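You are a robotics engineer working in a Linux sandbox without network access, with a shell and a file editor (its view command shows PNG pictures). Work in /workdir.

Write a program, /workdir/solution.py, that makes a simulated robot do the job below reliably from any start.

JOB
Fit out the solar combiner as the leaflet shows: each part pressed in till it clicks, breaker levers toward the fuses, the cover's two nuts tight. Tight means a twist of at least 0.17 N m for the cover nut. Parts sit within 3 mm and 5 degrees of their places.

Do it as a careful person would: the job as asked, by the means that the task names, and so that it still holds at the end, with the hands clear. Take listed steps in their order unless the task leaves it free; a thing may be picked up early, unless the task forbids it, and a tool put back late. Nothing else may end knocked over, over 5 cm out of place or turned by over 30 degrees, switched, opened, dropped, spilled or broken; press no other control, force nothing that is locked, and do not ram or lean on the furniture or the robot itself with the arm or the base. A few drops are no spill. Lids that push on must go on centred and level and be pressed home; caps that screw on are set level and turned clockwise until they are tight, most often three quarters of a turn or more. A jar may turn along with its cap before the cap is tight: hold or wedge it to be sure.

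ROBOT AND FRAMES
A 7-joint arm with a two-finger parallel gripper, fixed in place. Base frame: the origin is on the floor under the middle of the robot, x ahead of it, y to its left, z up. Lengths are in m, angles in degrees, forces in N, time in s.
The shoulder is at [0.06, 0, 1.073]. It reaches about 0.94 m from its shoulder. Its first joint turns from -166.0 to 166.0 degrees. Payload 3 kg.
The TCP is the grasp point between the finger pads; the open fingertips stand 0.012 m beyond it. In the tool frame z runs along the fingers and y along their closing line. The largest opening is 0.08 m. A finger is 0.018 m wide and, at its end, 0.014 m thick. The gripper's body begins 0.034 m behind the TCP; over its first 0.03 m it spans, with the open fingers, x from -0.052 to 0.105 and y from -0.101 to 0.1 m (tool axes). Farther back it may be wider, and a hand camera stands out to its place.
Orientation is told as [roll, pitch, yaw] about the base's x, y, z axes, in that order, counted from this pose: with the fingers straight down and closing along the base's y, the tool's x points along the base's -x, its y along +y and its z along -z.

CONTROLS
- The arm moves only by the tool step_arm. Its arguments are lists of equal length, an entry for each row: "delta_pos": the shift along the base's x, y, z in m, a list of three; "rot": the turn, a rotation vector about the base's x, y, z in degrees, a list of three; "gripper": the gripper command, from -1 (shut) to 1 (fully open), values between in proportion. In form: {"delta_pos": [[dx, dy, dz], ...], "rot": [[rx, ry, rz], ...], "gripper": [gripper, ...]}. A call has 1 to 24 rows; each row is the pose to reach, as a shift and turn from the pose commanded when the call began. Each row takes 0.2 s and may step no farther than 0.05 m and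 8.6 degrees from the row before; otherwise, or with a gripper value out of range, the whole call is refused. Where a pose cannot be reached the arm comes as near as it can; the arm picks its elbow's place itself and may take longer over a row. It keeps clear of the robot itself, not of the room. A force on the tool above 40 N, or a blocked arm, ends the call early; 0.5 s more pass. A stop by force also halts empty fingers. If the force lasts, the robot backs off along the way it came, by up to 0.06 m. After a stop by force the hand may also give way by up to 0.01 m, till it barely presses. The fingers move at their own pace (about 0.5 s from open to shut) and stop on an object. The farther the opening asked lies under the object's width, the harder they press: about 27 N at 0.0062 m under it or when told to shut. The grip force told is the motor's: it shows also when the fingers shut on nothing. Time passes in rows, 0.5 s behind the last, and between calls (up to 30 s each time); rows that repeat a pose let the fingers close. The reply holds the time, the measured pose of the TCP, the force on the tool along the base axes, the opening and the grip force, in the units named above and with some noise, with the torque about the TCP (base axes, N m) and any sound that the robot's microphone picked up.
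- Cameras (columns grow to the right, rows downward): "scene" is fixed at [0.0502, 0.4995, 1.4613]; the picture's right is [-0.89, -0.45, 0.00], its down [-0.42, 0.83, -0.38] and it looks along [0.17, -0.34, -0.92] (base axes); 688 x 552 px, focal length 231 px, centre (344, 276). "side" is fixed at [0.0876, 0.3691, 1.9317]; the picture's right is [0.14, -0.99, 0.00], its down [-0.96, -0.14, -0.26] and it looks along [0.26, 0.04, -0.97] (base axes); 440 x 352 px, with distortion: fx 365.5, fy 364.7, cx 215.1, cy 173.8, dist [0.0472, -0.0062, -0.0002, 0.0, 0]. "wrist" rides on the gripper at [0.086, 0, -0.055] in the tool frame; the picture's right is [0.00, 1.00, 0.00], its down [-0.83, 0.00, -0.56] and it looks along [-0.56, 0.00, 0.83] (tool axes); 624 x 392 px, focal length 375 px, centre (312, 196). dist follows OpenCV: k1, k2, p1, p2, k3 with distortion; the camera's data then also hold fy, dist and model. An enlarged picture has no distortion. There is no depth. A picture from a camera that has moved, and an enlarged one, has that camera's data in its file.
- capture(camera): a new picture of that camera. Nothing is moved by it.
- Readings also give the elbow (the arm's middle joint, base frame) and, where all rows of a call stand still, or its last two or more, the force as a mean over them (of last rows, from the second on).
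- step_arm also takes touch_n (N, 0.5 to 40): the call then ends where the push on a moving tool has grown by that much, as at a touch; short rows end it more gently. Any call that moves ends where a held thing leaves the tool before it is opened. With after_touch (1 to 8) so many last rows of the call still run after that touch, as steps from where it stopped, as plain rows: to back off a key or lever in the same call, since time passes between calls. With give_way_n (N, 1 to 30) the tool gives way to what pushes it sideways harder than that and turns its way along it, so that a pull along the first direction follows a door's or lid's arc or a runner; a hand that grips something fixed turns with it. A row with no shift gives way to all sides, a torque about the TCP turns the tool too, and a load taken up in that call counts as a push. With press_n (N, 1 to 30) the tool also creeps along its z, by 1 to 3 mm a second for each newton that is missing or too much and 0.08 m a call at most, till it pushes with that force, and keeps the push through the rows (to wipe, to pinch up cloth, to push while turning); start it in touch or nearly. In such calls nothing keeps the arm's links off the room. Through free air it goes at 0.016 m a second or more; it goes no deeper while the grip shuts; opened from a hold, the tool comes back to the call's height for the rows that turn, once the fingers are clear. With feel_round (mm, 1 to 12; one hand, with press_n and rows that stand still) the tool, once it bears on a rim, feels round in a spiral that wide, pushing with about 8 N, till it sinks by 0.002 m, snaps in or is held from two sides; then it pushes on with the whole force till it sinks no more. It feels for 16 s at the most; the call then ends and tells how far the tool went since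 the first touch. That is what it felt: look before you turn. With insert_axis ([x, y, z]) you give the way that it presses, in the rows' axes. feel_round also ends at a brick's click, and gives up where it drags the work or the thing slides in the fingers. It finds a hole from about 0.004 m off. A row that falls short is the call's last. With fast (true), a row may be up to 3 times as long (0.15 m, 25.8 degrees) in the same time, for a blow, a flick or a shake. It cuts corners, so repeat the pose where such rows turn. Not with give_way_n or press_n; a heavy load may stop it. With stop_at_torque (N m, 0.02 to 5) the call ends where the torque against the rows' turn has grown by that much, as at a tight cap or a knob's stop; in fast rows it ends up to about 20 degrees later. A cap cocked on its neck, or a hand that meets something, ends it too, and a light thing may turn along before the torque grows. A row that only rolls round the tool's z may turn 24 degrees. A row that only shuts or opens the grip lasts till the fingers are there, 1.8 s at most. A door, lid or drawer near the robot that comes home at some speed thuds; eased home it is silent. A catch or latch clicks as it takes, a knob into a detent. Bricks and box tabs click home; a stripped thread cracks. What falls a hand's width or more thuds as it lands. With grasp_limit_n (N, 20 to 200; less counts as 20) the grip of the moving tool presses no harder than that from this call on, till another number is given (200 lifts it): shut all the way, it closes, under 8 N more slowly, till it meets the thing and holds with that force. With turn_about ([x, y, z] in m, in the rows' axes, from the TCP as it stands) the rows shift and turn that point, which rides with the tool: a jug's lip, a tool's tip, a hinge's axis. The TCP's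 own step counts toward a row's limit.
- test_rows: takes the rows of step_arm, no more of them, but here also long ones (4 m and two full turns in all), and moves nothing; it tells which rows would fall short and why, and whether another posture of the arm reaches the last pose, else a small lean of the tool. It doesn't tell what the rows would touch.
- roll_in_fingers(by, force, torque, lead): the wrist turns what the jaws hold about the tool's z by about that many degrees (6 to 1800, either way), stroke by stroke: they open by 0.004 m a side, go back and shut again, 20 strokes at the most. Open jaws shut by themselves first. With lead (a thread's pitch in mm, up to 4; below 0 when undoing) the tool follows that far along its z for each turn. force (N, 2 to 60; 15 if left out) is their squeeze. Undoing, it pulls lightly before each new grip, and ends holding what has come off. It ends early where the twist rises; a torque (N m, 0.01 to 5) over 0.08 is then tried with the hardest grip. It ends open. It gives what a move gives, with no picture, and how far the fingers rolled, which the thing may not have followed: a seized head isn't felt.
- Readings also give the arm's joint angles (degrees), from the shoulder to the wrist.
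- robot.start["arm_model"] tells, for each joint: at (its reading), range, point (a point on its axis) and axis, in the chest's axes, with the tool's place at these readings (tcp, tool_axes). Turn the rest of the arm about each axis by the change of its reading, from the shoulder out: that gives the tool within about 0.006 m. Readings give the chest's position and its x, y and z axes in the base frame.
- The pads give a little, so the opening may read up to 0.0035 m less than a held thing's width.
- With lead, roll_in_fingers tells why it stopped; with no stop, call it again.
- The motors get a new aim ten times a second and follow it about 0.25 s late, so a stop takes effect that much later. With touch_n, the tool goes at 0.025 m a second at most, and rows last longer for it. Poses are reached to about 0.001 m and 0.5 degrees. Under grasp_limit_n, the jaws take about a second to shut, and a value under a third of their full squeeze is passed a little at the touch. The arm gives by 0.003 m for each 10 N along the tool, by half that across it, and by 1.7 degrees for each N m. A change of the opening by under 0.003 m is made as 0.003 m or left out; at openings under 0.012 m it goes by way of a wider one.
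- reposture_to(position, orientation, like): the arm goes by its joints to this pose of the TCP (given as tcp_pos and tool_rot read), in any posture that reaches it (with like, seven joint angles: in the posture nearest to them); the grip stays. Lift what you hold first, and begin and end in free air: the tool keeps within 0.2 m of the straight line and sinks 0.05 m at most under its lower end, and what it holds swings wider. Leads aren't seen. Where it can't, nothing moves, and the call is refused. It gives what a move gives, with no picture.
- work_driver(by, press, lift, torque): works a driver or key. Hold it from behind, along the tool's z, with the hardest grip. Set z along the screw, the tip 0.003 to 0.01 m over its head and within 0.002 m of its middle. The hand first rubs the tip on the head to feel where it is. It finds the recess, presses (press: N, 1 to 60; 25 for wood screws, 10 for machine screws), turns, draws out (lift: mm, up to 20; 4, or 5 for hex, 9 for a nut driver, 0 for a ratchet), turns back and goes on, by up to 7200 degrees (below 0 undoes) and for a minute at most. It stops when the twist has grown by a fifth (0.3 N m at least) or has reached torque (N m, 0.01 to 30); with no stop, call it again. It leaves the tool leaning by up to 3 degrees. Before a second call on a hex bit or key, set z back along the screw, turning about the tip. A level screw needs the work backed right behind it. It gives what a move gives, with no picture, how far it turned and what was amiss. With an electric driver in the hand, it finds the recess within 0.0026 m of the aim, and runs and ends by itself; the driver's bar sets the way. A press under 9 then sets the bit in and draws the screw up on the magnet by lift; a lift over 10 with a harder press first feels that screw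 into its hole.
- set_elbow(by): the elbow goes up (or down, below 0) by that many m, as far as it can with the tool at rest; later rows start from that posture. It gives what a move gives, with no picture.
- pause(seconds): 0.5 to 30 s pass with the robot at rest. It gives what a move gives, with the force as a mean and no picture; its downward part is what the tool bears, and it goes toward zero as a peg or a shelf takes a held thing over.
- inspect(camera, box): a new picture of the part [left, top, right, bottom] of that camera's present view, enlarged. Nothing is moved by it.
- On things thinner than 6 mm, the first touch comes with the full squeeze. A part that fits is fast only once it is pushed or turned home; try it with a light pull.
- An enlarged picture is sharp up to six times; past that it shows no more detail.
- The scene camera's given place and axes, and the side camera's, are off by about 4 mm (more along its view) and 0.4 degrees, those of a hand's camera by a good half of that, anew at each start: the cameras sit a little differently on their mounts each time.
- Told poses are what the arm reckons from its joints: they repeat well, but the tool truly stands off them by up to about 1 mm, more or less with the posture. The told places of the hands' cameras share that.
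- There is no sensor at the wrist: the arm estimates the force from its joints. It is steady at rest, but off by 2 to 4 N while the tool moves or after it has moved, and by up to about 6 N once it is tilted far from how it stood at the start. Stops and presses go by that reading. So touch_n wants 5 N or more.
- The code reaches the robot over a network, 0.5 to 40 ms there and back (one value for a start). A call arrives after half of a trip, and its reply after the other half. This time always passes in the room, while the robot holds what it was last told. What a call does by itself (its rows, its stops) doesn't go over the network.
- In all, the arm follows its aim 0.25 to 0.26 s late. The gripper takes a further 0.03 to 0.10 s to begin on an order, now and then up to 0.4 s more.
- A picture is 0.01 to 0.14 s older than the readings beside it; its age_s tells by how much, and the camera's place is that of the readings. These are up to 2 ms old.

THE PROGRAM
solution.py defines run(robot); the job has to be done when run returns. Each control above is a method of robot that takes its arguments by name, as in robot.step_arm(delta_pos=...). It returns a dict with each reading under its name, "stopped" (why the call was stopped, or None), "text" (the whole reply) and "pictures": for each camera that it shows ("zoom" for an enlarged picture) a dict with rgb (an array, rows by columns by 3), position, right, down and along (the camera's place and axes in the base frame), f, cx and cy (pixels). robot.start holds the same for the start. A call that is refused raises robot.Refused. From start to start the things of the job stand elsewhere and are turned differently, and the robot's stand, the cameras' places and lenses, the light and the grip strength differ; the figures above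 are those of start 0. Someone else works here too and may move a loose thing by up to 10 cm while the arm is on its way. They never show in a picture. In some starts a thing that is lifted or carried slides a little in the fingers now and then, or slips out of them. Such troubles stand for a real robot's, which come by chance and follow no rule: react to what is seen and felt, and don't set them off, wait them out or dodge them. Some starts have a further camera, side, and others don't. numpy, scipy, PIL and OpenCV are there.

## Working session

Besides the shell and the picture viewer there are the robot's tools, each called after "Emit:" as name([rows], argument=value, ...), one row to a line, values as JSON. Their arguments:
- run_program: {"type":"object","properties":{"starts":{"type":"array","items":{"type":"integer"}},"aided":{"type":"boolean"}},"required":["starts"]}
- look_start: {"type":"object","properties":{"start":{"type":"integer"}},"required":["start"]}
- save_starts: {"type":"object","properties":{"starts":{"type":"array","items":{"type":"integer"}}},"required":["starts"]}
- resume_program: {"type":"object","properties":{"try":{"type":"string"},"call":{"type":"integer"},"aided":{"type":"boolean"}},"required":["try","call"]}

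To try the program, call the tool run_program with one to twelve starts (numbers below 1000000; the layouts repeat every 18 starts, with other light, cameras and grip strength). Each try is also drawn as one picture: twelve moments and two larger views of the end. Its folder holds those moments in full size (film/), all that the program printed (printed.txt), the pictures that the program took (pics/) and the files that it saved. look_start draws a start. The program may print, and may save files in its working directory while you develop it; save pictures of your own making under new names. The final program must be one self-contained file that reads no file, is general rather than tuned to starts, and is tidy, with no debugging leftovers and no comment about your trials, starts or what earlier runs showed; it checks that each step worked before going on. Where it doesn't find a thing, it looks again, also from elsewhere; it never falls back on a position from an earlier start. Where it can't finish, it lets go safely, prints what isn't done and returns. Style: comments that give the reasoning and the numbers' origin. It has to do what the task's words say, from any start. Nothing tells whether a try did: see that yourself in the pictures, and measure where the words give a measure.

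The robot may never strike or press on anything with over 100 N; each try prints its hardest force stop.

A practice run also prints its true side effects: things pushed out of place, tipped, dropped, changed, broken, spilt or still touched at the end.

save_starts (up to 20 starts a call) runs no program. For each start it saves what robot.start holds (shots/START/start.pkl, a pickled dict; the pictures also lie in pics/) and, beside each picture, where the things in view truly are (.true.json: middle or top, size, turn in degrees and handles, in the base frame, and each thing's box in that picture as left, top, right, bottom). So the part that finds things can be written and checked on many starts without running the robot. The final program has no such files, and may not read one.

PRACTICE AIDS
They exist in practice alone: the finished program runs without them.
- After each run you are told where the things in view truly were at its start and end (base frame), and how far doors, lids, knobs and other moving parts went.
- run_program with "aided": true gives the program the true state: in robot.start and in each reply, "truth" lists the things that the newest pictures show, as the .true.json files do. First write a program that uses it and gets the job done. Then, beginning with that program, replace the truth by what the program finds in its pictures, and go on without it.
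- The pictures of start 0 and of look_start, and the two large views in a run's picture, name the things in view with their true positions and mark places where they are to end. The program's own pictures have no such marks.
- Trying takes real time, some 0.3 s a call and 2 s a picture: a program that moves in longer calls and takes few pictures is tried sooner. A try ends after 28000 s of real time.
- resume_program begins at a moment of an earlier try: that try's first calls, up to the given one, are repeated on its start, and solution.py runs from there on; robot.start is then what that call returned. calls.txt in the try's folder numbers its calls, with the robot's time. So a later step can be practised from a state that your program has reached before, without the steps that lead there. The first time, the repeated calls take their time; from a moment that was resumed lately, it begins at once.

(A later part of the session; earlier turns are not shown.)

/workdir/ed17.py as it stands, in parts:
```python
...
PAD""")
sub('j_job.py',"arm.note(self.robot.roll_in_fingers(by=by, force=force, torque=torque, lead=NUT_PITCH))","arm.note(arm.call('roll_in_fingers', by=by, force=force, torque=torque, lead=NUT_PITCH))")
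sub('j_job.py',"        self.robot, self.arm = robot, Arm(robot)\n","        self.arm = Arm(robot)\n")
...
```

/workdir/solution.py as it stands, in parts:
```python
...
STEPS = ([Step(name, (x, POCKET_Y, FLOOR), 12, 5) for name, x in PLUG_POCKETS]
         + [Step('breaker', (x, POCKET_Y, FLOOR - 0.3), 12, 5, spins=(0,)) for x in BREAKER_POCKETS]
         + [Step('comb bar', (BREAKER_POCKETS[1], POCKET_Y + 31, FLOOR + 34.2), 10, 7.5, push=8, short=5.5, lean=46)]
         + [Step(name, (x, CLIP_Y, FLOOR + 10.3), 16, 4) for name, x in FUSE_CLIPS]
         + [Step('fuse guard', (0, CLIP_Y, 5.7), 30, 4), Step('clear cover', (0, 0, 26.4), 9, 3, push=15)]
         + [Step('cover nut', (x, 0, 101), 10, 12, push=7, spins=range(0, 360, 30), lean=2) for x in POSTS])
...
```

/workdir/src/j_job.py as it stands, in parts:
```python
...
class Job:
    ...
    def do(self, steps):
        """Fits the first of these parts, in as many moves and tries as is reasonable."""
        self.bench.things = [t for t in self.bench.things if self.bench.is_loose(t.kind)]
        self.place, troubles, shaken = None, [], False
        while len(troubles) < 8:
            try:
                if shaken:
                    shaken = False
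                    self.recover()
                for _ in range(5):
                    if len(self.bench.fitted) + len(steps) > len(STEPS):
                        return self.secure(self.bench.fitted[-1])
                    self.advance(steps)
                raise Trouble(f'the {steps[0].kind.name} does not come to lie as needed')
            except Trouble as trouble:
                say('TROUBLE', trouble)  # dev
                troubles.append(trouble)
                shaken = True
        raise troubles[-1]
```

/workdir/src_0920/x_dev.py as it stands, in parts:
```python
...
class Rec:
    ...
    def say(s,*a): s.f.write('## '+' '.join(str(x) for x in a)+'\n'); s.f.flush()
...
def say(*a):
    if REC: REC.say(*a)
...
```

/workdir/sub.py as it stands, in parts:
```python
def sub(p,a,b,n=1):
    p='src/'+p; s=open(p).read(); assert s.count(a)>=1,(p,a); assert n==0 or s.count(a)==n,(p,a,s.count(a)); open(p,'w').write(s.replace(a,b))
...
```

Emit:
run_program(starts=[1000,1001,1002,1003,1004,1005,1006,1007,1008,1009,1010,1011])

```text
start 1000: the program ran to its end; ended at 1090 s after 493 calls; force stops 0; side effects: none; picture: runs/032_start1000/film.png
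truly, at the start (base frame, m): clear cover middle [0.799, 0.334, 0.787], turned 46.0 degrees; blue string fuse middle [0.157, 0.66, 0.755], turned -58.0 degrees; yellow string fuse middle [0.178, 0.626, 0.755], turned -58.0 degrees; yellow string fuse middle [0.22, 0.558, 0.755], turned -58.0 degrees; blue string fuse middle [0.199, 0.592, 0.755], turned -58.0 degrees; fuse guard middle [0.361, 0.764, 0.766], turned 148.0 degrees; red surge plug middle [0.339, 0.645, 0.749], turned -91.0 degrees; circuit breaker middle [0.479, 0.243, 0.777], turned -83.0 degrees; green surge plug middle [0.023, 0.716, 0.749], turned -82.0 degrees; circuit breaker middle [0.561, 0.214, 0.777], turned -67.0 degrees; red surge plug middle [0.093, 0.831, 0.749], turned 110.0 degrees; circuit breaker middle [0.647, 0.169, 0.777], turned -57.0 degrees; comb bar middle [0.565, 0.571, 0.746], turned 128.0 degrees; cover nut middle [0.664, 0.496, 0.752], turned -105.0 degrees; cover nut middle [0.307, 0.389, 0.752], turned 119.0 degrees; fuse board middle [0.202, 0.587, 0.749], turned -58.0 degrees
truly, at the end (base frame, m): clear cover middle [0.464, 0.47, 0.814], turned 135.0 degrees; blue string fuse middle [0.461, 0.4, 0.767], turned 135.0 degrees; yellow string fuse middle [0.415, 0.445, 0.767], turned 135.0 degrees; yellow string fuse middle [0.438, 0.423, 0.767], turned 135.0 degrees; blue string fuse middle [0.393, 0.468, 0.767], turned 135.0 degrees; fuse guard middle [0.426, 0.433, 0.772], turned 135.0 degrees; red surge plug middle [0.445, 0.545, 0.783], turned -45.0 degrees; circuit breaker middle [0.524, 0.466, 0.793], turned -45.0 degrees; green surge plug middle [0.46, 0.53, 0.783], turned 135.0 degrees; circuit breaker middle [0.508, 0.482, 0.793], turned -45.0 degrees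; red surge plug middle [0.475, 0.515, 0.783], turned 135.0 degrees; circuit breaker middle [0.539, 0.451, 0.793], turned -45.0 degrees; comb bar middle [0.546, 0.488, 0.813], turned 135.0 degrees; cover nut middle [0.536, 0.397, 0.852], turned -149.0 degrees; cover nut middle [0.39, 0.543, 0.852], turned -134.0 degrees; leaflet middle [0.65, 0.746, 0.873], turned -45.0 degrees
The combiner is fitted out.

start 1001: the program ran to its end; ended at 1214 s after 593 calls; force stops 0; side effects: none; picture: runs/032_start1001/film.png
truly, at the start (base frame, m): clear cover middle [0.676, -0.212, 0.787], turned 77.0 degrees; blue string fuse middle [0.549, 0.483, 0.755], turned -87.0 degrees; yellow string fuse middle [0.551, 0.443, 0.755], turned -87.0 degrees; yellow string fuse middle [0.556, 0.364, 0.755], turned -87.0 degrees; blue string fuse middle [0.553, 0.403, 0.755], turned -87.0 degrees; fuse guard middle [0.799, 0.414, 0.766], turned -133.0 degrees; red surge plug middle [0.458, 0.532, 0.749], turned 139.0 degrees; circuit breaker middle [0.452, -0.072, 0.777], turned -90.0 degrees; green surge plug middle [0.644, 0.584, 0.749], turned -102.0 degrees; circuit breaker middle [0.472, -0.189, 0.777], turned -89.0 degrees; red surge plug middle [0.665, 0.329, 0.749], turned -179.0 degrees; circuit breaker middle [0.479, -0.234, 0.777], turned -83.0 degrees; comb bar middle [0.749, 0.279, 0.746], turned 11.0 degrees; cover nut middle [0.451, 0.459, 0.752], turned 170.0 degrees; cover nut middle [0.481, 0.402, 0.752], turned -77.0 degrees
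truly, at the end (base frame, m): clear cover middle [0.611, 0.106, 0.814], turned 90.0 degrees; blue string fuse middle [0.559, 0.057, 0.767], turned -90.0 degrees; yellow string fuse middle [0.559, 0.089, 0.767], turned -90.0 degrees; yellow string fuse middle [0.559, 0.121, 0.767], turned 90.0 degrees; blue string fuse middle [0.558, 0.153, 0.767], turned -90.0 degrees; fuse guard middle [0.558, 0.105, 0.772], turned 90.0 degrees; red surge plug middle [0.65, 0.128, 0.783], turned -90.0 degrees; circuit breaker middle [0.649, 0.081, 0.793], turned -90.0 degrees; green surge plug middle [0.65, 0.15, 0.783], turned 90.0 degrees; circuit breaker middle [0.65, 0.06, 0.793], turned -90.0 degrees; red surge plug middle [0.65, 0.172, 0.783], turned 90.0 degrees; circuit breaker middle [0.65, 0.038, 0.793], turned -90.0 degrees; comb bar middle [0.681, 0.06, 0.813], turned 90.0 degrees; cover nut middle [0.61, 0.002, 0.852], turned 51.0 degrees; cover nut middle [0.61, 0.208, 0.852], turned 70.0 degrees; leaflet middle [0.919, 0.101, 0.873], turned -91.0 degrees
The combiner is fitted out.

start 1002: the program ran to its end; ended at 1160 s after 530 calls; force stops 0; side effects: none; picture: runs/032_start1002/film.png
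truly, at the start (base frame, m): clear cover middle [0.593, 0.437, 0.787], turned 49.0 degrees; blue string fuse middle [0.02, 0.772, 0.755], turned -45.0 degrees; yellow string fuse middle [0.049, 0.743, 0.755], turned -45.0 degrees; yellow string fuse middle [0.105, 0.687, 0.755], turned -45.0 degrees; blue string fuse middle [0.077, 0.715, 0.755], turned -45.0 degrees; fuse guard middle [0.198, 0.852, 0.766], turned 141.0 degrees; red surge plug middle [0.259, 0.752, 0.749], turned -136.0 degrees; circuit breaker middle [0.355, 0.371, 0.777], turned -57.0 degrees; green surge plug middle [-0.007, 0.681, 0.749], turned -135.0 degrees; circuit breaker middle [0.398, 0.338, 0.777], turned -27.0 degrees; red surge plug middle [-0.081, 0.731, 0.749], turned -135.0 degrees; circuit breaker middle [0.519, 0.249, 0.777], turned -46.0 degrees; comb bar middle [0.193, 0.448, 0.746], turned -87.0 degrees; cover nut middle [0.098, 0.806, 0.752], turned 141.0 degrees; cover nut middle [0.405, 0.749, 0.752], turned 131.0 degrees; fuse board middle [0.081, 0.711, 0.749], turned -45.0 degrees
truly, at the end (base frame, m): clear cover middle [0.358, 0.576, 0.814], turned 135.0 degrees; blue string fuse middle [0.355, 0.506, 0.767], turned 135.0 degrees; yellow string fuse middle [0.332, 0.529, 0.767], turned 135.0 degrees; yellow string fuse middle [0.309, 0.551, 0.767], turned 135.0 degrees; blue string fuse middle [0.287, 0.574, 0.767], turned 135.0 degrees; fuse guard middle [0.32, 0.54, 0.772], turned 135.0 degrees; red surge plug middle [0.338, 0.652, 0.783], turned 135.0 degrees; circuit breaker middle [0.402, 0.588, 0.793], turned -45.0 degrees; green surge plug middle [0.354, 0.636, 0.783], turned 135.0 degrees; circuit breaker middle [0.418, 0.572, 0.793], turned -45.0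 degrees; red surge plug middle [0.369, 0.621, 0.783], turned 135.0 degrees; circuit breaker middle [0.433, 0.557, 0.793], turned -45.0 degrees; comb bar middle [0.439, 0.594, 0.813], turned 134.0 degrees; cover nut middle [0.284, 0.649, 0.852], turned -148.0 degrees; cover nut middle [0.43, 0.503, 0.852], turned 115.0 degrees; leaflet middle [0.622, 0.8, 0.873], turned -45.0 degrees
The combiner is fitted out.

start 1003: the program ran to its end; ended at 1246 s after 579 calls; force stops 0; side effects: none; picture: runs/032_start1003/film.png
truly, at the start (base frame, m): clear cover middle [0.739, 0.308, 0.787], turned -138.0 degrees; blue string fuse middle [0.141, 0.649, 0.755], turned -33.0 degrees; yellow string fuse middle [0.175, 0.627, 0.755], turned -33.0 degrees; yellow string fuse middle [0.242, 0.584, 0.755], turned -33.0 degrees; blue string fuse middle [0.208, 0.606, 0.755], turned -33.0 degrees; fuse guard middle [0.469, 0.674, 0.766], turned -136.0 degrees; red surge plug middle [0.374, 0.707, 0.749], turned 117.0 degrees; circuit breaker middle [0.526, 0.22, 0.777], turned -26.0 degrees; green surge plug middle [0.296, 0.664, 0.749], turned 131.0 degrees; circuit breaker middle [0.571, 0.193, 0.777], turned -41.0 degrees; red surge plug middle [0.293, 0.443, 0.749], turned 143.0 degrees; circuit breaker middle [0.759, 0.112, 0.777], turned -40.0 degrees; comb bar middle [0.216, 0.76, 0.746], turned 87.0 degrees; cover nut middle [0.582, 0.622, 0.752], turned -173.0 degrees; cover nut middle [0.432, 0.292, 0.752], turned 82.0 degrees; fuse board middle [0.213, 0.602, 0.749], turned -33.0 degrees
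truly, at the end (base frame, m): clear cover middle [0.499, 0.435, 0.814], turned -45.0 degrees; blue string fuse middle [0.495, 0.364, 0.767], turned -45.0 degrees; yellow string fuse middle [0.473, 0.387, 0.767], turned -45.0 degrees; yellow string fuse middle [0.45, 0.409, 0.767], turned -45.0 degrees; blue string fuse middle [0.428, 0.432, 0.767], turned -45.0 degrees; fuse guard middle [0.462, 0.398, 0.772], turned 135.0 degrees; red surge plug middle [0.51, 0.48, 0.783], turned -45.0 degrees; circuit breaker middle [0.544, 0.446, 0.793], turned -45.0 degrees; green surge plug middle [0.495, 0.495, 0.783], turned 135.0 degrees; circuit breaker middle [0.559, 0.431, 0.793], turned -45.0 degrees; red surge plug middle [0.48, 0.511, 0.783], turned -45.0 degrees; circuit breaker middle [0.574, 0.416, 0.793], turned -45.0 degrees; comb bar middle [0.581, 0.453, 0.813], turned 135.0 degrees; cover nut middle [0.426, 0.508, 0.852], turned 27.0 degrees; cover nut middle [0.571, 0.362, 0.852], turned 29.0 degrees; leaflet middle [0.819, 0.608, 0.873], turned -50.0 degrees
The combiner is fitted out.

start 1004: the program ran to its end; ended at 1034 s after 486 calls; force stops 0; side effects: none; picture: runs/032_start1004/film.png
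truly, at the start (base frame, m): clear cover middle [0.758, 0.295, 0.787], turned -113.0 degrees; blue string fuse middle [0.013, 0.624, 0.755], turned -43.0 degrees; yellow string fuse middle [0.042, 0.597, 0.755], turned -43.0 degrees; yellow string fuse middle [0.101, 0.542, 0.755], turned -43.0 degrees; blue string fuse middle [0.071, 0.569, 0.755], turned -43.0 degrees; fuse guard middle [0.194, 0.646, 0.766], turned -66.0 degrees; red surge plug middle [0.372, 0.633, 0.749], turned 29.0 degrees; circuit breaker middle [0.439, 0.212, 0.777], turned -63.0 degrees; green surge plug middle [0.224, 0.825, 0.749], turned 80.0 degrees; circuit breaker middle [0.523, 0.184, 0.777], turned -19.0 degrees; red surge plug middle [0.025, 0.528, 0.749], turned 83.0 degrees; circuit breaker middle [0.527, 0.093, 0.777], turned -36.0 degrees; comb bar middle [0.056, 0.724, 0.746], turned 148.0 degrees; cover nut middle [0.533, 0.319, 0.752], turned -80.0 degrees; cover nut middle [-0.05, 0.78, 0.752], turned -131.0 degrees; leaflet middle [0.564, 0.671, 0.873], turned -44.0 degrees
truly, at the end (base frame, m): clear cover middle [0.358, 0.436, 0.814], turned -45.0 degrees; blue string fuse middle [0.354, 0.364, 0.767], turned -45.0 degrees; yellow string fuse middle [0.332, 0.387, 0.767], turned -45.0 degrees; yellow string fuse middle [0.309, 0.41, 0.767], turned 135.0 degrees; blue string fuse middle [0.287, 0.432, 0.767], turned -45.0 degrees; fuse guard middle [0.32, 0.398, 0.772], turned -45.0 degrees; red surge plug middle [0.339, 0.51, 0.783], turned 135.0 degrees; circuit breaker middle [0.402, 0.446, 0.793], turned -45.0 degrees; green surge plug middle [0.354, 0.495, 0.783], turned 135.0 degrees; circuit breaker middle [0.418, 0.431, 0.793], turned -45.0 degrees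; red surge plug middle [0.368, 0.48, 0.783], turned 135.0 degrees; circuit breaker middle [0.433, 0.416, 0.793], turned -45.0 degrees; comb bar middle [0.439, 0.453, 0.813], turned -45.0 degrees; cover nut middle [0.284, 0.508, 0.852], turned -56.0 degrees; cover nut middle [0.43, 0.362, 0.852], turned -151.0 degrees; leaflet middle [0.564, 0.671, 0.873], turned -44.0 degrees
The combiner is fitted out.

start 1005: the program ran to its end; ended at 1165 s after 534 calls; force stops 0; side effects: none; picture: runs/032_start1005/film.png
truly, at the start (base frame, m): clear cover middle [0.696, 0.301, 0.787], turned 145.0 degrees; blue string fuse middle [0.033, 0.782, 0.755], turned -59.0 degrees; yellow string fuse middle [0.054, 0.748, 0.755], turned -59.0 degrees; yellow string fuse middle [0.096, 0.68, 0.755], turned -59.0 degrees; blue string fuse middle [0.075, 0.714, 0.755], turned -59.0 degrees; fuse guard middle [0.265, 0.85, 0.766], turned -151.0 degrees; red surge plug middle [0.105, 0.511, 0.749], turned 108.0 degrees; circuit breaker middle [0.373, 0.287, 0.777], turned -44.0 degrees; green surge plug middle [0.293, 0.701, 0.749], turned -117.0 degrees; circuit breaker middle [0.415, 0.243, 0.777], turned -11.0 degrees; red surge plug middle [0.205, 0.735, 0.749], turned -143.0 degrees; circuit breaker middle [0.491, 0.157, 0.777], turned -75.0 degrees; comb bar middle [0.271, 0.363, 0.746], turned 153.0 degrees; cover nut middle [0.446, 0.625, 0.752], turned -46.0 degrees; cover nut middle [0.225, 0.425, 0.752], turned -139.0 degrees; fuse board middle [0.078, 0.709, 0.749], turned -59.0 degrees
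truly, at the end (base frame, m): clear cover middle [0.357, 0.505, 0.814], turned 135.0 degrees; yellow string fuse middle [0.309, 0.481, 0.767], turned -45.0 degrees; blue string fuse middle [0.355, 0.435, 0.767], turned -45.0 degrees; fuse guard middle [0.32, 0.469, 0.772], turned 135.0 degrees; red surge plug middle [0.338, 0.581, 0.783], turned 134.0 degrees; circuit breaker middle [0.402, 0.517, 0.793], turned -45.0 degrees; green surge plug middle [0.354, 0.565, 0.783], turned 135.0 degrees; circuit breaker middle [0.418, 0.502, 0.793], turned -45.0 degrees; red surge plug middle [0.369, 0.551, 0.783], turned -45.0 degrees; circuit breaker middle [0.433, 0.486, 0.793], turned -45.0 degrees; comb bar middle [0.439, 0.524, 0.813], turned 133.0 degrees; cover nut middle [0.43, 0.433, 0.852], turned -156.0 degrees; cover nut middle [0.284, 0.578, 0.852], turned -73.0 degrees; leaflet middle [0.572, 0.745, 0.873], turned -40.0 degrees
The combiner is fitted out.

start 1006: the program ran to its end; ended at 1131 s after 513 calls; force stops 0; side effects: none; picture: runs/032_start1006/film.png
truly, at the start (base frame, m): clear cover middle [0.244, -0.649, 0.787], turned -127.0 degrees; blue string fuse middle [0.655, -0.011, 0.755], turned -137.0 degrees; yellow string fuse middle [0.626, -0.038, 0.755], turned -137.0 degrees; yellow string fuse middle [0.567, -0.092, 0.755], turned -137.0 degrees; blue string fuse middle [0.596, -0.065, 0.755], turned -137.0 degrees; fuse guard middle [0.741, -0.281, 0.766], turned 148.0 degrees; red surge plug middle [0.371, -0.2, 0.749], turned 160.0 degrees; circuit breaker middle [0.193, -0.409, 0.777], turned -153.0 degrees; green surge plug middle [0.804, -0.163, 0.749], turned -113.0 degrees; circuit breaker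 middle [0.157, -0.466, 0.777], turned -117.0 degrees; red surge plug middle [0.536, -0.009, 0.749], turned -52.0 degrees; circuit breaker middle [0.094, -0.534, 0.777], turned -143.0 degrees; comb bar middle [0.47, -0.082, 0.746], turned 153.0 degrees; cover nut middle [0.457, -0.161, 0.752], turned 116.0 degrees; cover nut middle [0.666, -0.399, 0.752], turned -177.0 degrees
truly, at the end (base frame, m): clear cover middle [0.435, -0.357, 0.814], turned 45.0 degrees; blue string fuse middle [0.364, -0.354, 0.767], turned 45.0 degrees; yellow string fuse middle [0.387, -0.332, 0.767], turned -135.0 degrees; yellow string fuse middle [0.41, -0.31, 0.767], turned 45.0 degrees; blue string fuse middle [0.432, -0.287, 0.767], turned -135.0 degrees; fuse guard middle [0.398, -0.32, 0.772], turned 45.0 degrees; red surge plug middle [0.51, -0.339, 0.783], turned -135.0 degrees; circuit breaker middle [0.446, -0.402, 0.793], turned -135.0 degrees; green surge plug middle [0.495, -0.354, 0.783], turned 45.0 degrees; circuit breaker middle [0.431, -0.418, 0.793], turned -135.0 degrees; red surge plug middle [0.48, -0.369, 0.783], turned 45.0 degrees; circuit breaker middle [0.416, -0.433, 0.793], turned -135.0 degrees; comb bar middle [0.453, -0.44, 0.813], turned -134.0 degrees; cover nut middle [0.508, -0.284, 0.852], turned 69.0 degrees; cover nut middle [0.362, -0.43, 0.852], turned -69.0 degrees; leaflet middle [0.61, -0.673, 0.873], turned -134.0 degrees
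The combiner is fitted out.

start 1007: the program ran to its end; ended at 1273 s after 561 calls; force stops 0; side effects: none; picture: runs/032_start1007/film.png
truly, at the start (base frame, m): clear cover middle [0.73, 0.143, 0.787], turned 133.0 degrees; blue string fuse middle [0.189, 0.642, 0.755], turned -73.0 degrees; yellow string fuse middle [0.201, 0.604, 0.755], turned -73.0 degrees; yellow string fuse middle [0.224, 0.527, 0.755], turned -73.0 degrees; blue string fuse middle [0.212, 0.566, 0.755], turned -73.0 degrees; fuse guard middle [0.353, 0.7, 0.766], turned 156.0 degrees; red surge plug middle [0.094, 0.765, 0.749], turned 58.0 degrees; circuit breaker middle [0.495, 0.103, 0.777], turned -42.0 degrees; green surge plug middle [0.068, 0.719, 0.749], turned 139.0 degrees; circuit breaker middle [0.499, 0.193, 0.777], turned -51.0 degrees; red surge plug middle [0.103, 0.463, 0.749], turned 63.0 degrees; circuit breaker middle [0.59, 0.03, 0.777], turned -79.0 degrees; comb bar middle [0.423, 0.556, 0.746], turned -72.0 degrees; cover nut middle [0.263, 0.291, 0.752], turned -84.0 degrees; cover nut middle [0.278, 0.405, 0.752], turned 124.0 degrees; fuse board middle [0.214, 0.56, 0.749], turned -73.0 degrees
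truly, at the end (base frame, m): clear cover middle [0.428, 0.364, 0.814], turned 135.0 degrees; blue string fuse middle [0.425, 0.294, 0.767], turned -45.0 degrees; yellow string fuse middle [0.402, 0.316, 0.767], turned 135.0 degrees; yellow string fuse middle [0.38, 0.339, 0.767], turned 135.0 degrees; blue string fuse middle [0.358, 0.362, 0.767], turned -45.0 degrees; fuse guard middle [0.391, 0.327, 0.772], turned 135.0 degrees; red surge plug middle [0.439, 0.409, 0.783], turned 135.0 degrees; circuit breaker middle [0.488, 0.36, 0.793], turned -45.0 degrees; green surge plug middle [0.424, 0.425, 0.783], turned 135.0 degrees; circuit breaker middle [0.473, 0.375, 0.793], turned -45.0 degrees; red surge plug middle [0.409, 0.44, 0.783], turned -45.0 degrees; circuit breaker middle [0.503, 0.345, 0.793], turned -45.0 degrees; comb bar middle [0.51, 0.382, 0.813], turned 134.0 degrees; cover nut middle [0.355, 0.437, 0.852], turned 22.0 degrees; cover nut middle [0.501, 0.291, 0.852], turned 60.0 degrees; leaflet middle [0.673, 0.57, 0.873], turned -57.0 degrees
The combiner is fitted out.

start 1008: the program ran to its end; ended at 1040 s after 473 calls; force stops 0; side effects: none; picture: runs/032_start1008/film.png
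truly, at the start (base frame, m): clear cover middle [0.718, 0.274, 0.787], turned -38.0 degrees; blue string fuse middle [0.072, 0.58, 0.755], turned -35.0 degrees; yellow string fuse middle [0.105, 0.557, 0.755], turned -35.0 degrees; yellow string fuse middle [0.171, 0.511, 0.755], turned -35.0 degrees; blue string fuse middle [0.138, 0.534, 0.755], turned -35.0 degrees; fuse guard middle [0.32, 0.74, 0.766], turned -67.0 degrees; red surge plug middle [0.183, 0.636, 0.749], turned 110.0 degrees; circuit breaker middle [0.51, 0.239, 0.777], turned -34.0 degrees; green surge plug middle [0.474, 0.635, 0.749], turned 36.0 degrees; circuit breaker middle [0.561, 0.146, 0.777], turned -44.0 degrees; red surge plug middle [0.037, 0.753, 0.749], turned 72.0 degrees; circuit breaker middle [0.649, 0.09, 0.777], turned -37.0 degrees; comb bar middle [0.539, 0.555, 0.746], turned 95.0 degrees; cover nut middle [0.238, 0.675, 0.752], turned -97.0 degrees; cover nut middle [0.601, 0.498, 0.752], turned -116.0 degrees; fuse board middle [0.143, 0.53, 0.749], turned -35.0 degrees
truly, at the end (base frame, m): clear cover middle [0.428, 0.435, 0.814], turned -45.0 degrees; blue string fuse middle [0.425, 0.364, 0.767], turned -45.0 degrees; yellow string fuse middle [0.403, 0.387, 0.767], turned -45.0 degrees; yellow string fuse middle [0.38, 0.41, 0.767], turned -45.0 degrees; blue string fuse middle [0.357, 0.432, 0.767], turned -45.0 degrees; fuse guard middle [0.391, 0.398, 0.772], turned -45.0 degrees; red surge plug middle [0.409, 0.51, 0.783], turned -45.0 degrees; circuit breaker middle [0.473, 0.446, 0.793], turned -45.0 degrees; green surge plug middle [0.424, 0.495, 0.783], turned 135.0 degrees; circuit breaker middle [0.488, 0.431, 0.793], turned -45.0 degrees;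 red surge plug middle [0.439, 0.48, 0.783], turned -45.0 degrees; circuit breaker middle [0.503, 0.416, 0.793], turned -45.0 degrees; comb bar middle [0.51, 0.453, 0.813], turned 135.0 degrees; cover nut middle [0.355, 0.508, 0.852], turned -145.0 degrees; cover nut middle [0.501, 0.362, 0.852], turned 164.0 degrees; leaflet middle [0.624, 0.722, 0.873], turned -42.0 degrees
The combiner is fitted out.

start 1009: the program ran to its end; ended at 1223 s after 530 calls; force stops 1, the hardest at 40 N; side effects: none; picture: runs/032_start1009/film.png
truly, at the start (base frame, m): clear cover middle [0.682, 0.246, 0.787], turned -50.0 degrees; blue string fuse middle [0.046, 0.644, 0.755], turned -47.0 degrees; yellow string fuse middle [0.073, 0.615, 0.755], turned -47.0 degrees; yellow string fuse middle [0.128, 0.556, 0.755], turned -47.0 degrees; blue string fuse middle [0.101, 0.585, 0.755], turned -47.0 degrees; fuse guard middle [0.143, 0.804, 0.766], turned -147.0 degrees; red surge plug middle [0.237, 0.59, 0.749], turned 156.0 degrees; circuit breaker middle [0.475, 0.218, 0.777], turned -70.0 degrees; green surge plug middle [0.385, 0.649, 0.749], turned -79.0 degrees; circuit breaker middle [0.488, 0.121, 0.777], turned -20.0 degrees; red surge plug middle [0.178, 0.391, 0.749], turned -163.0 degrees; circuit breaker middle [0.567, 0.102, 0.777], turned -57.0 degrees; comb bar middle [0.507, 0.532, 0.746], turned 78.0 degrees; cover nut middle [0.382, 0.745, 0.752], turned 136.0 degrees; cover nut middle [0.355, 0.226, 0.752], turned 127.0 degrees; fuse board middle [0.105, 0.581, 0.749], turned -47.0 degrees
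truly, at the end (base frame, m): clear cover middle [0.393, 0.4, 0.814], turned 135.0 degrees; blue string fuse middle [0.322, 0.397, 0.767], turned -45.0 degrees; yellow string fuse middle [0.367, 0.352, 0.767], turned -45.0 degrees; blue string fuse middle [0.39, 0.329, 0.767], turned -45.0 degrees; fuse guard middle [0.356, 0.363, 0.772], turned 135.0 degrees; red surge plug middle [0.404, 0.445, 0.783], turned -45.0 degrees; circuit breaker middle [0.438, 0.411, 0.793], turned -45.0 degrees; green surge plug middle [0.389, 0.46, 0.783], turned 135.0 degrees; circuit breaker middle [0.453, 0.396, 0.793], turned -45.0 degrees; red surge plug middle [0.373, 0.475, 0.783], turned 135.0 degrees; circuit breaker middle [0.468, 0.38, 0.793], turned -45.0 degrees; comb bar middle [0.475, 0.418, 0.813], turned -45.0 degrees; cover nut middle [0.465, 0.327, 0.852], turned 126.0 degrees; cover nut middle [0.32, 0.472, 0.852], turned -5.0 degrees; leaflet middle [0.671, 0.615, 0.873], turned -45.0 degrees
The combiner is fitted out.

start 1010: the program ran to its end; ended at 1146 s after 519 calls; force stops 0; side effects: none; picture: runs/032_start1010/film.png
truly, at the start (base frame, m): clear cover middle [0.776, 0.247, 0.787], turned 54.0 degrees; blue string fuse middle [0.067, 0.618, 0.755], turned -43.0 degrees; yellow string fuse middle [0.097, 0.591, 0.755], turned -43.0 degrees; yellow string fuse middle [0.155, 0.536, 0.755], turned -43.0 degrees; blue string fuse middle [0.126, 0.564, 0.755], turned -43.0 degrees; fuse guard middle [0.224, 0.688, 0.766], turned 9.0 degrees; red surge plug middle [0.332, 0.605, 0.749], turned -54.0 degrees; circuit breaker middle [0.497, 0.25, 0.777], turned -77.0 degrees; green surge plug middle [0.417, 0.661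, 0.749], turned -25.0 degrees; circuit breaker middle [0.509, 0.172, 0.777], turned -42.0 degrees; red surge plug middle [0.549, 0.521, 0.749], turned -168.0 degrees; circuit breaker middle [0.576, 0.1, 0.777], turned -57.0 degrees; comb bar middle [0.206, 0.415, 0.746], turned -147.0 degrees; cover nut middle [0.334, 0.27, 0.752], turned -36.0 degrees; cover nut middle [0.137, 0.453, 0.752], turned -150.0 degrees; fuse board middle [0.13, 0.559, 0.749], turned -43.0 degrees
truly, at the end (base frame, m): clear cover middle [0.428, 0.435, 0.814], turned 135.0 degrees; blue string fuse middle [0.425, 0.365, 0.767], turned -45.0 degrees; yellow string fuse middle [0.402, 0.387, 0.767], turned 135.0 degrees; yellow string fuse middle [0.38, 0.41, 0.767], turned 135.0 degrees; blue string fuse middle [0.357, 0.432, 0.767], turned -45.0 degrees; fuse guard middle [0.391, 0.398, 0.772], turned 135.0 degrees; red surge plug middle [0.409, 0.511, 0.783], turned 135.0 degrees; circuit breaker middle [0.473, 0.446, 0.793], turned -45.0 degrees; green surge plug middle [0.424, 0.495, 0.783], turned 135.0 degrees; circuit breaker middle [0.488, 0.431, 0.793], turned -45.0 degrees; red surge plug middle [0.439, 0.48, 0.783], turned 135.0 degrees; circuit breaker middle [0.503, 0.416, 0.793], turned -45.0 degrees; comb bar middle [0.51, 0.453, 0.813], turned 135.0 degrees; cover nut middle [0.355, 0.508, 0.852], turned 66.0 degrees; cover nut middle [0.501, 0.362, 0.852], turned 158.0 degrees; leaflet middle [0.659, 0.64, 0.873], turned -42.0 degrees
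The combiner is fitted out.

start 1011: the program ran to its end; ended at 1154 s after 516 calls; force stops 0; side effects: none; picture: runs/032_start1011/film.png
truly, at the start (base frame, m): clear cover middle [0.763, 0.25, 0.787], turned -33.0 degrees; blue string fuse middle [0.051, 0.639, 0.755], turned -32.0 degrees; yellow string fuse middle [0.085, 0.618, 0.755], turned -32.0 degrees; yellow string fuse middle [0.152, 0.575, 0.755], turned -32.0 degrees; blue string fuse middle [0.119, 0.597, 0.755], turned -32.0 degrees; fuse guard middle [0.256, 0.633, 0.766], turned 126.0 degrees; red surge plug middle [0.197, 0.431, 0.749], turned -110.0 degrees; circuit breaker middle [0.45, 0.204, 0.777], turned -52.0 degrees; green surge plug middle [0.487, 0.629, 0.749], turned 1.0 degrees; circuit breaker middle [0.489, 0.183, 0.777], turned -46.0 degrees; red surge plug middle [0.381, 0.615, 0.749], turned 114.0 degrees; circuit breaker middle [0.573, 0.077, 0.777], turned -38.0 degrees; comb bar middle [0.333, 0.328, 0.746], turned 4.0 degrees; cover nut middle [0.108, 0.477, 0.752], turned -88.0 degrees; cover nut middle [0.498, 0.53, 0.752], turned 17.0 degrees
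truly, at the end (base frame, m): clear cover middle [0.428, 0.435, 0.814], turned -45.0 degrees; blue string fuse middle [0.358, 0.433, 0.767], turned 135.0 degrees; yellow string fuse middle [0.403, 0.387, 0.767], turned -45.0 degrees; yellow string fuse middle [0.38, 0.409, 0.767], turned 135.0 degrees; blue string fuse middle [0.425, 0.364, 0.767], turned -45.0 degrees; fuse guard middle [0.391, 0.398, 0.772], turned -45.0 degrees; red surge plug middle [0.409, 0.51, 0.783], turned -44.0 degrees; circuit breaker middle [0.473, 0.446, 0.793], turned -45.0 degrees; green surge plug middle [0.424, 0.495, 0.783], turned -45.0 degrees; circuit breaker middle [0.488, 0.431, 0.793], turned -45.0 degrees; red surge plug middle [0.439, 0.48, 0.783], turned -45.0 degrees; circuit breaker middle [0.503, 0.416, 0.793], turned -45.0 degrees; comb bar middle [0.51, 0.453, 0.813], turned 136.0 degrees; cover nut middle [0.355, 0.508, 0.852], turned -161.0 degrees; cover nut middle [0.501, 0.362, 0.852], turned 90.0 degrees; leaflet middle [0.657, 0.675, 0.873], turned -45.0 degrees
The combiner is fitted out.
```

```bash
cd /workdir && ls runs/032_start1005 && ls runs/032_start1005/pics | wc -l && ls runs/032_start1005/pics | tail -30 && head -5 runs/032_start1005/calls.txt | cut -c1-250; grep -il "left the tool" runs/032_start*/calls.txt
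```

```text
calls.txt
film
film.png
pics
printed.txt
solution.py
250
474_wrist.json
474_wrist.png
479_wrist.json
479_wrist.png
489_wrist.json
489_wrist.png
492_wrist.json
492_wrist.png
496_wrist.json
496_wrist.png
501_wrist.json
501_wrist.png
509_wrist.json
509_wrist.png
513_wrist.json
513_wrist.png
515_wrist.json
515_wrist.png
520_wrist.json
520_wrist.png
547_wrist.json
547_wrist.png
549_wrist.json
549_wrist.png
553_wrist.json
553_wrist.png
556_wrist.json
556_wrist.png
561_wrist.json
561_wrist.png
1 5.4 s step_arm
2 9.0 s step_arm
3 9.0 s inspect
4 12.4 s step_arm
5 12.4 s inspect
```

View /workdir/runs/032_start1005/film.png

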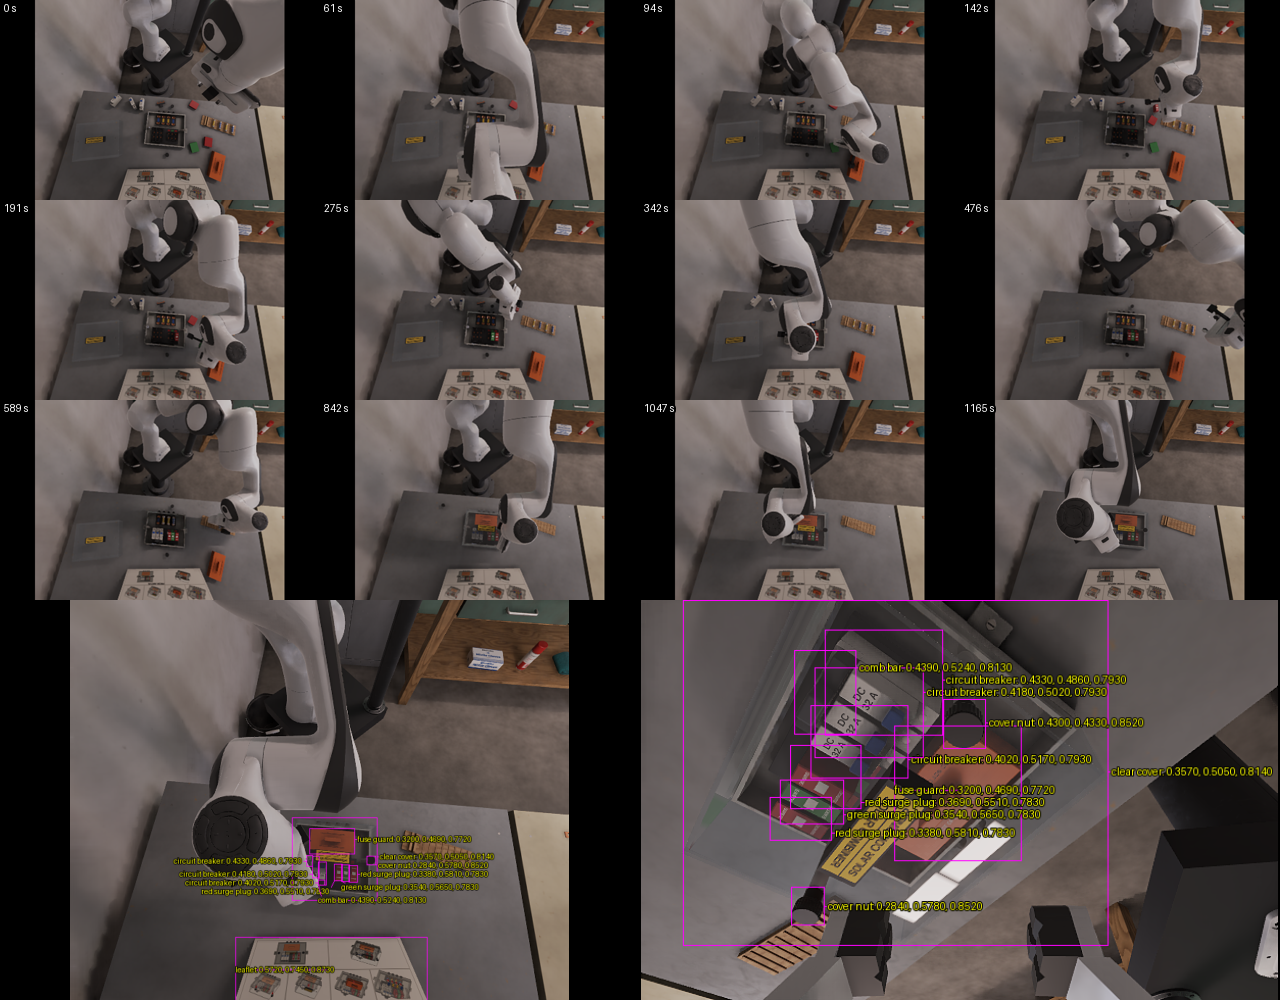

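```bash
cd /workdir && cat > gv.py <<'EOF'
# montage of the pictures in which the guard is first held over the box (fuses still visible) : gv.py RUN starts...
import sys,glob,cv2,numpy as np,json
from lib import *
tiles=[]
for s in sys.argv[2:]:
    fs=sorted(glob.glob(f'runs/{sys.argv[1]}_start{s}/pics/*_wrist.png'),key=lambda f:int(f.split('/')[-1].split('_')[0]))
    sc=[]
    for f in fs:
        im=cv2.imread(f)[...,::-1].astype(float); r,g,b=im[150:390,200:420].reshape(-1,3).T
        sc.append(((r>1.5*g)&(g>1.25*b)&(r>50)).mean())
    ks=[k for k in range(len(fs)) if sc[k]>0.3 and k>len(fs)*0.6]
    k=ks[0]; print(s,[fs[k].split('/')[-1] for k in ks])
    for j in (k-2,k-1,ks[min(2,len(ks)-1)]): tiles.append(cv2.resize(cv2.imread(fs[j]),(468,294)))
cv2.imwrite('v/p.png',np.vstack([np.hstack(tiles[i:i+3]) for i in range(0,len(tiles),3)]))
EOF
python3 gv.py 032 1005 1009
```

```text
1005 ['416_wrist.png', '420_wrist.png', '422_wrist.png', '428_wrist.png', '432_wrist.png', '434_wrist.png', '440_wrist.png']
1009 ['407_wrist.png', '410_wrist.png', '415_wrist.png']
```

View /workdir/v/p.png

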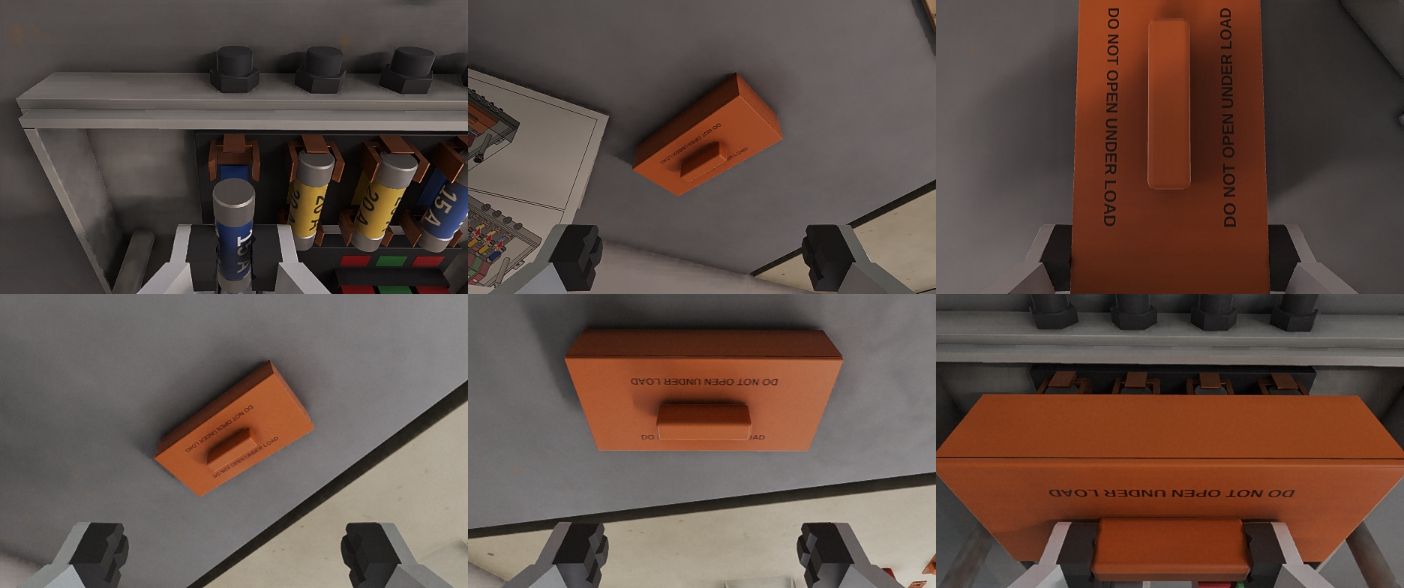

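```bash
cd /workdir && cp solution.py final_0945.py && python3 - <<'EOF'
from sub import *
sub('j_job.py',"""                say('TROUBLE', trouble)  # dev
""","""                say('TROUBLE', trouble)  # dev
                print(f'Part {len(STEPS) - len(steps) + 1} ({steps[0].kind.name}): {trouble}.')
""")
EOF
sed -i 's/^SEED=0/SEED=5/' src/e7.py
cat >> src/e7.py <<'EOF'
_print=print
def print(*a):
    if not str(a[0]).startswith('Part '): _print(*a)
EOF
./build.sh src/x_dev.py src/e7.py
```

```text
(no output)
```

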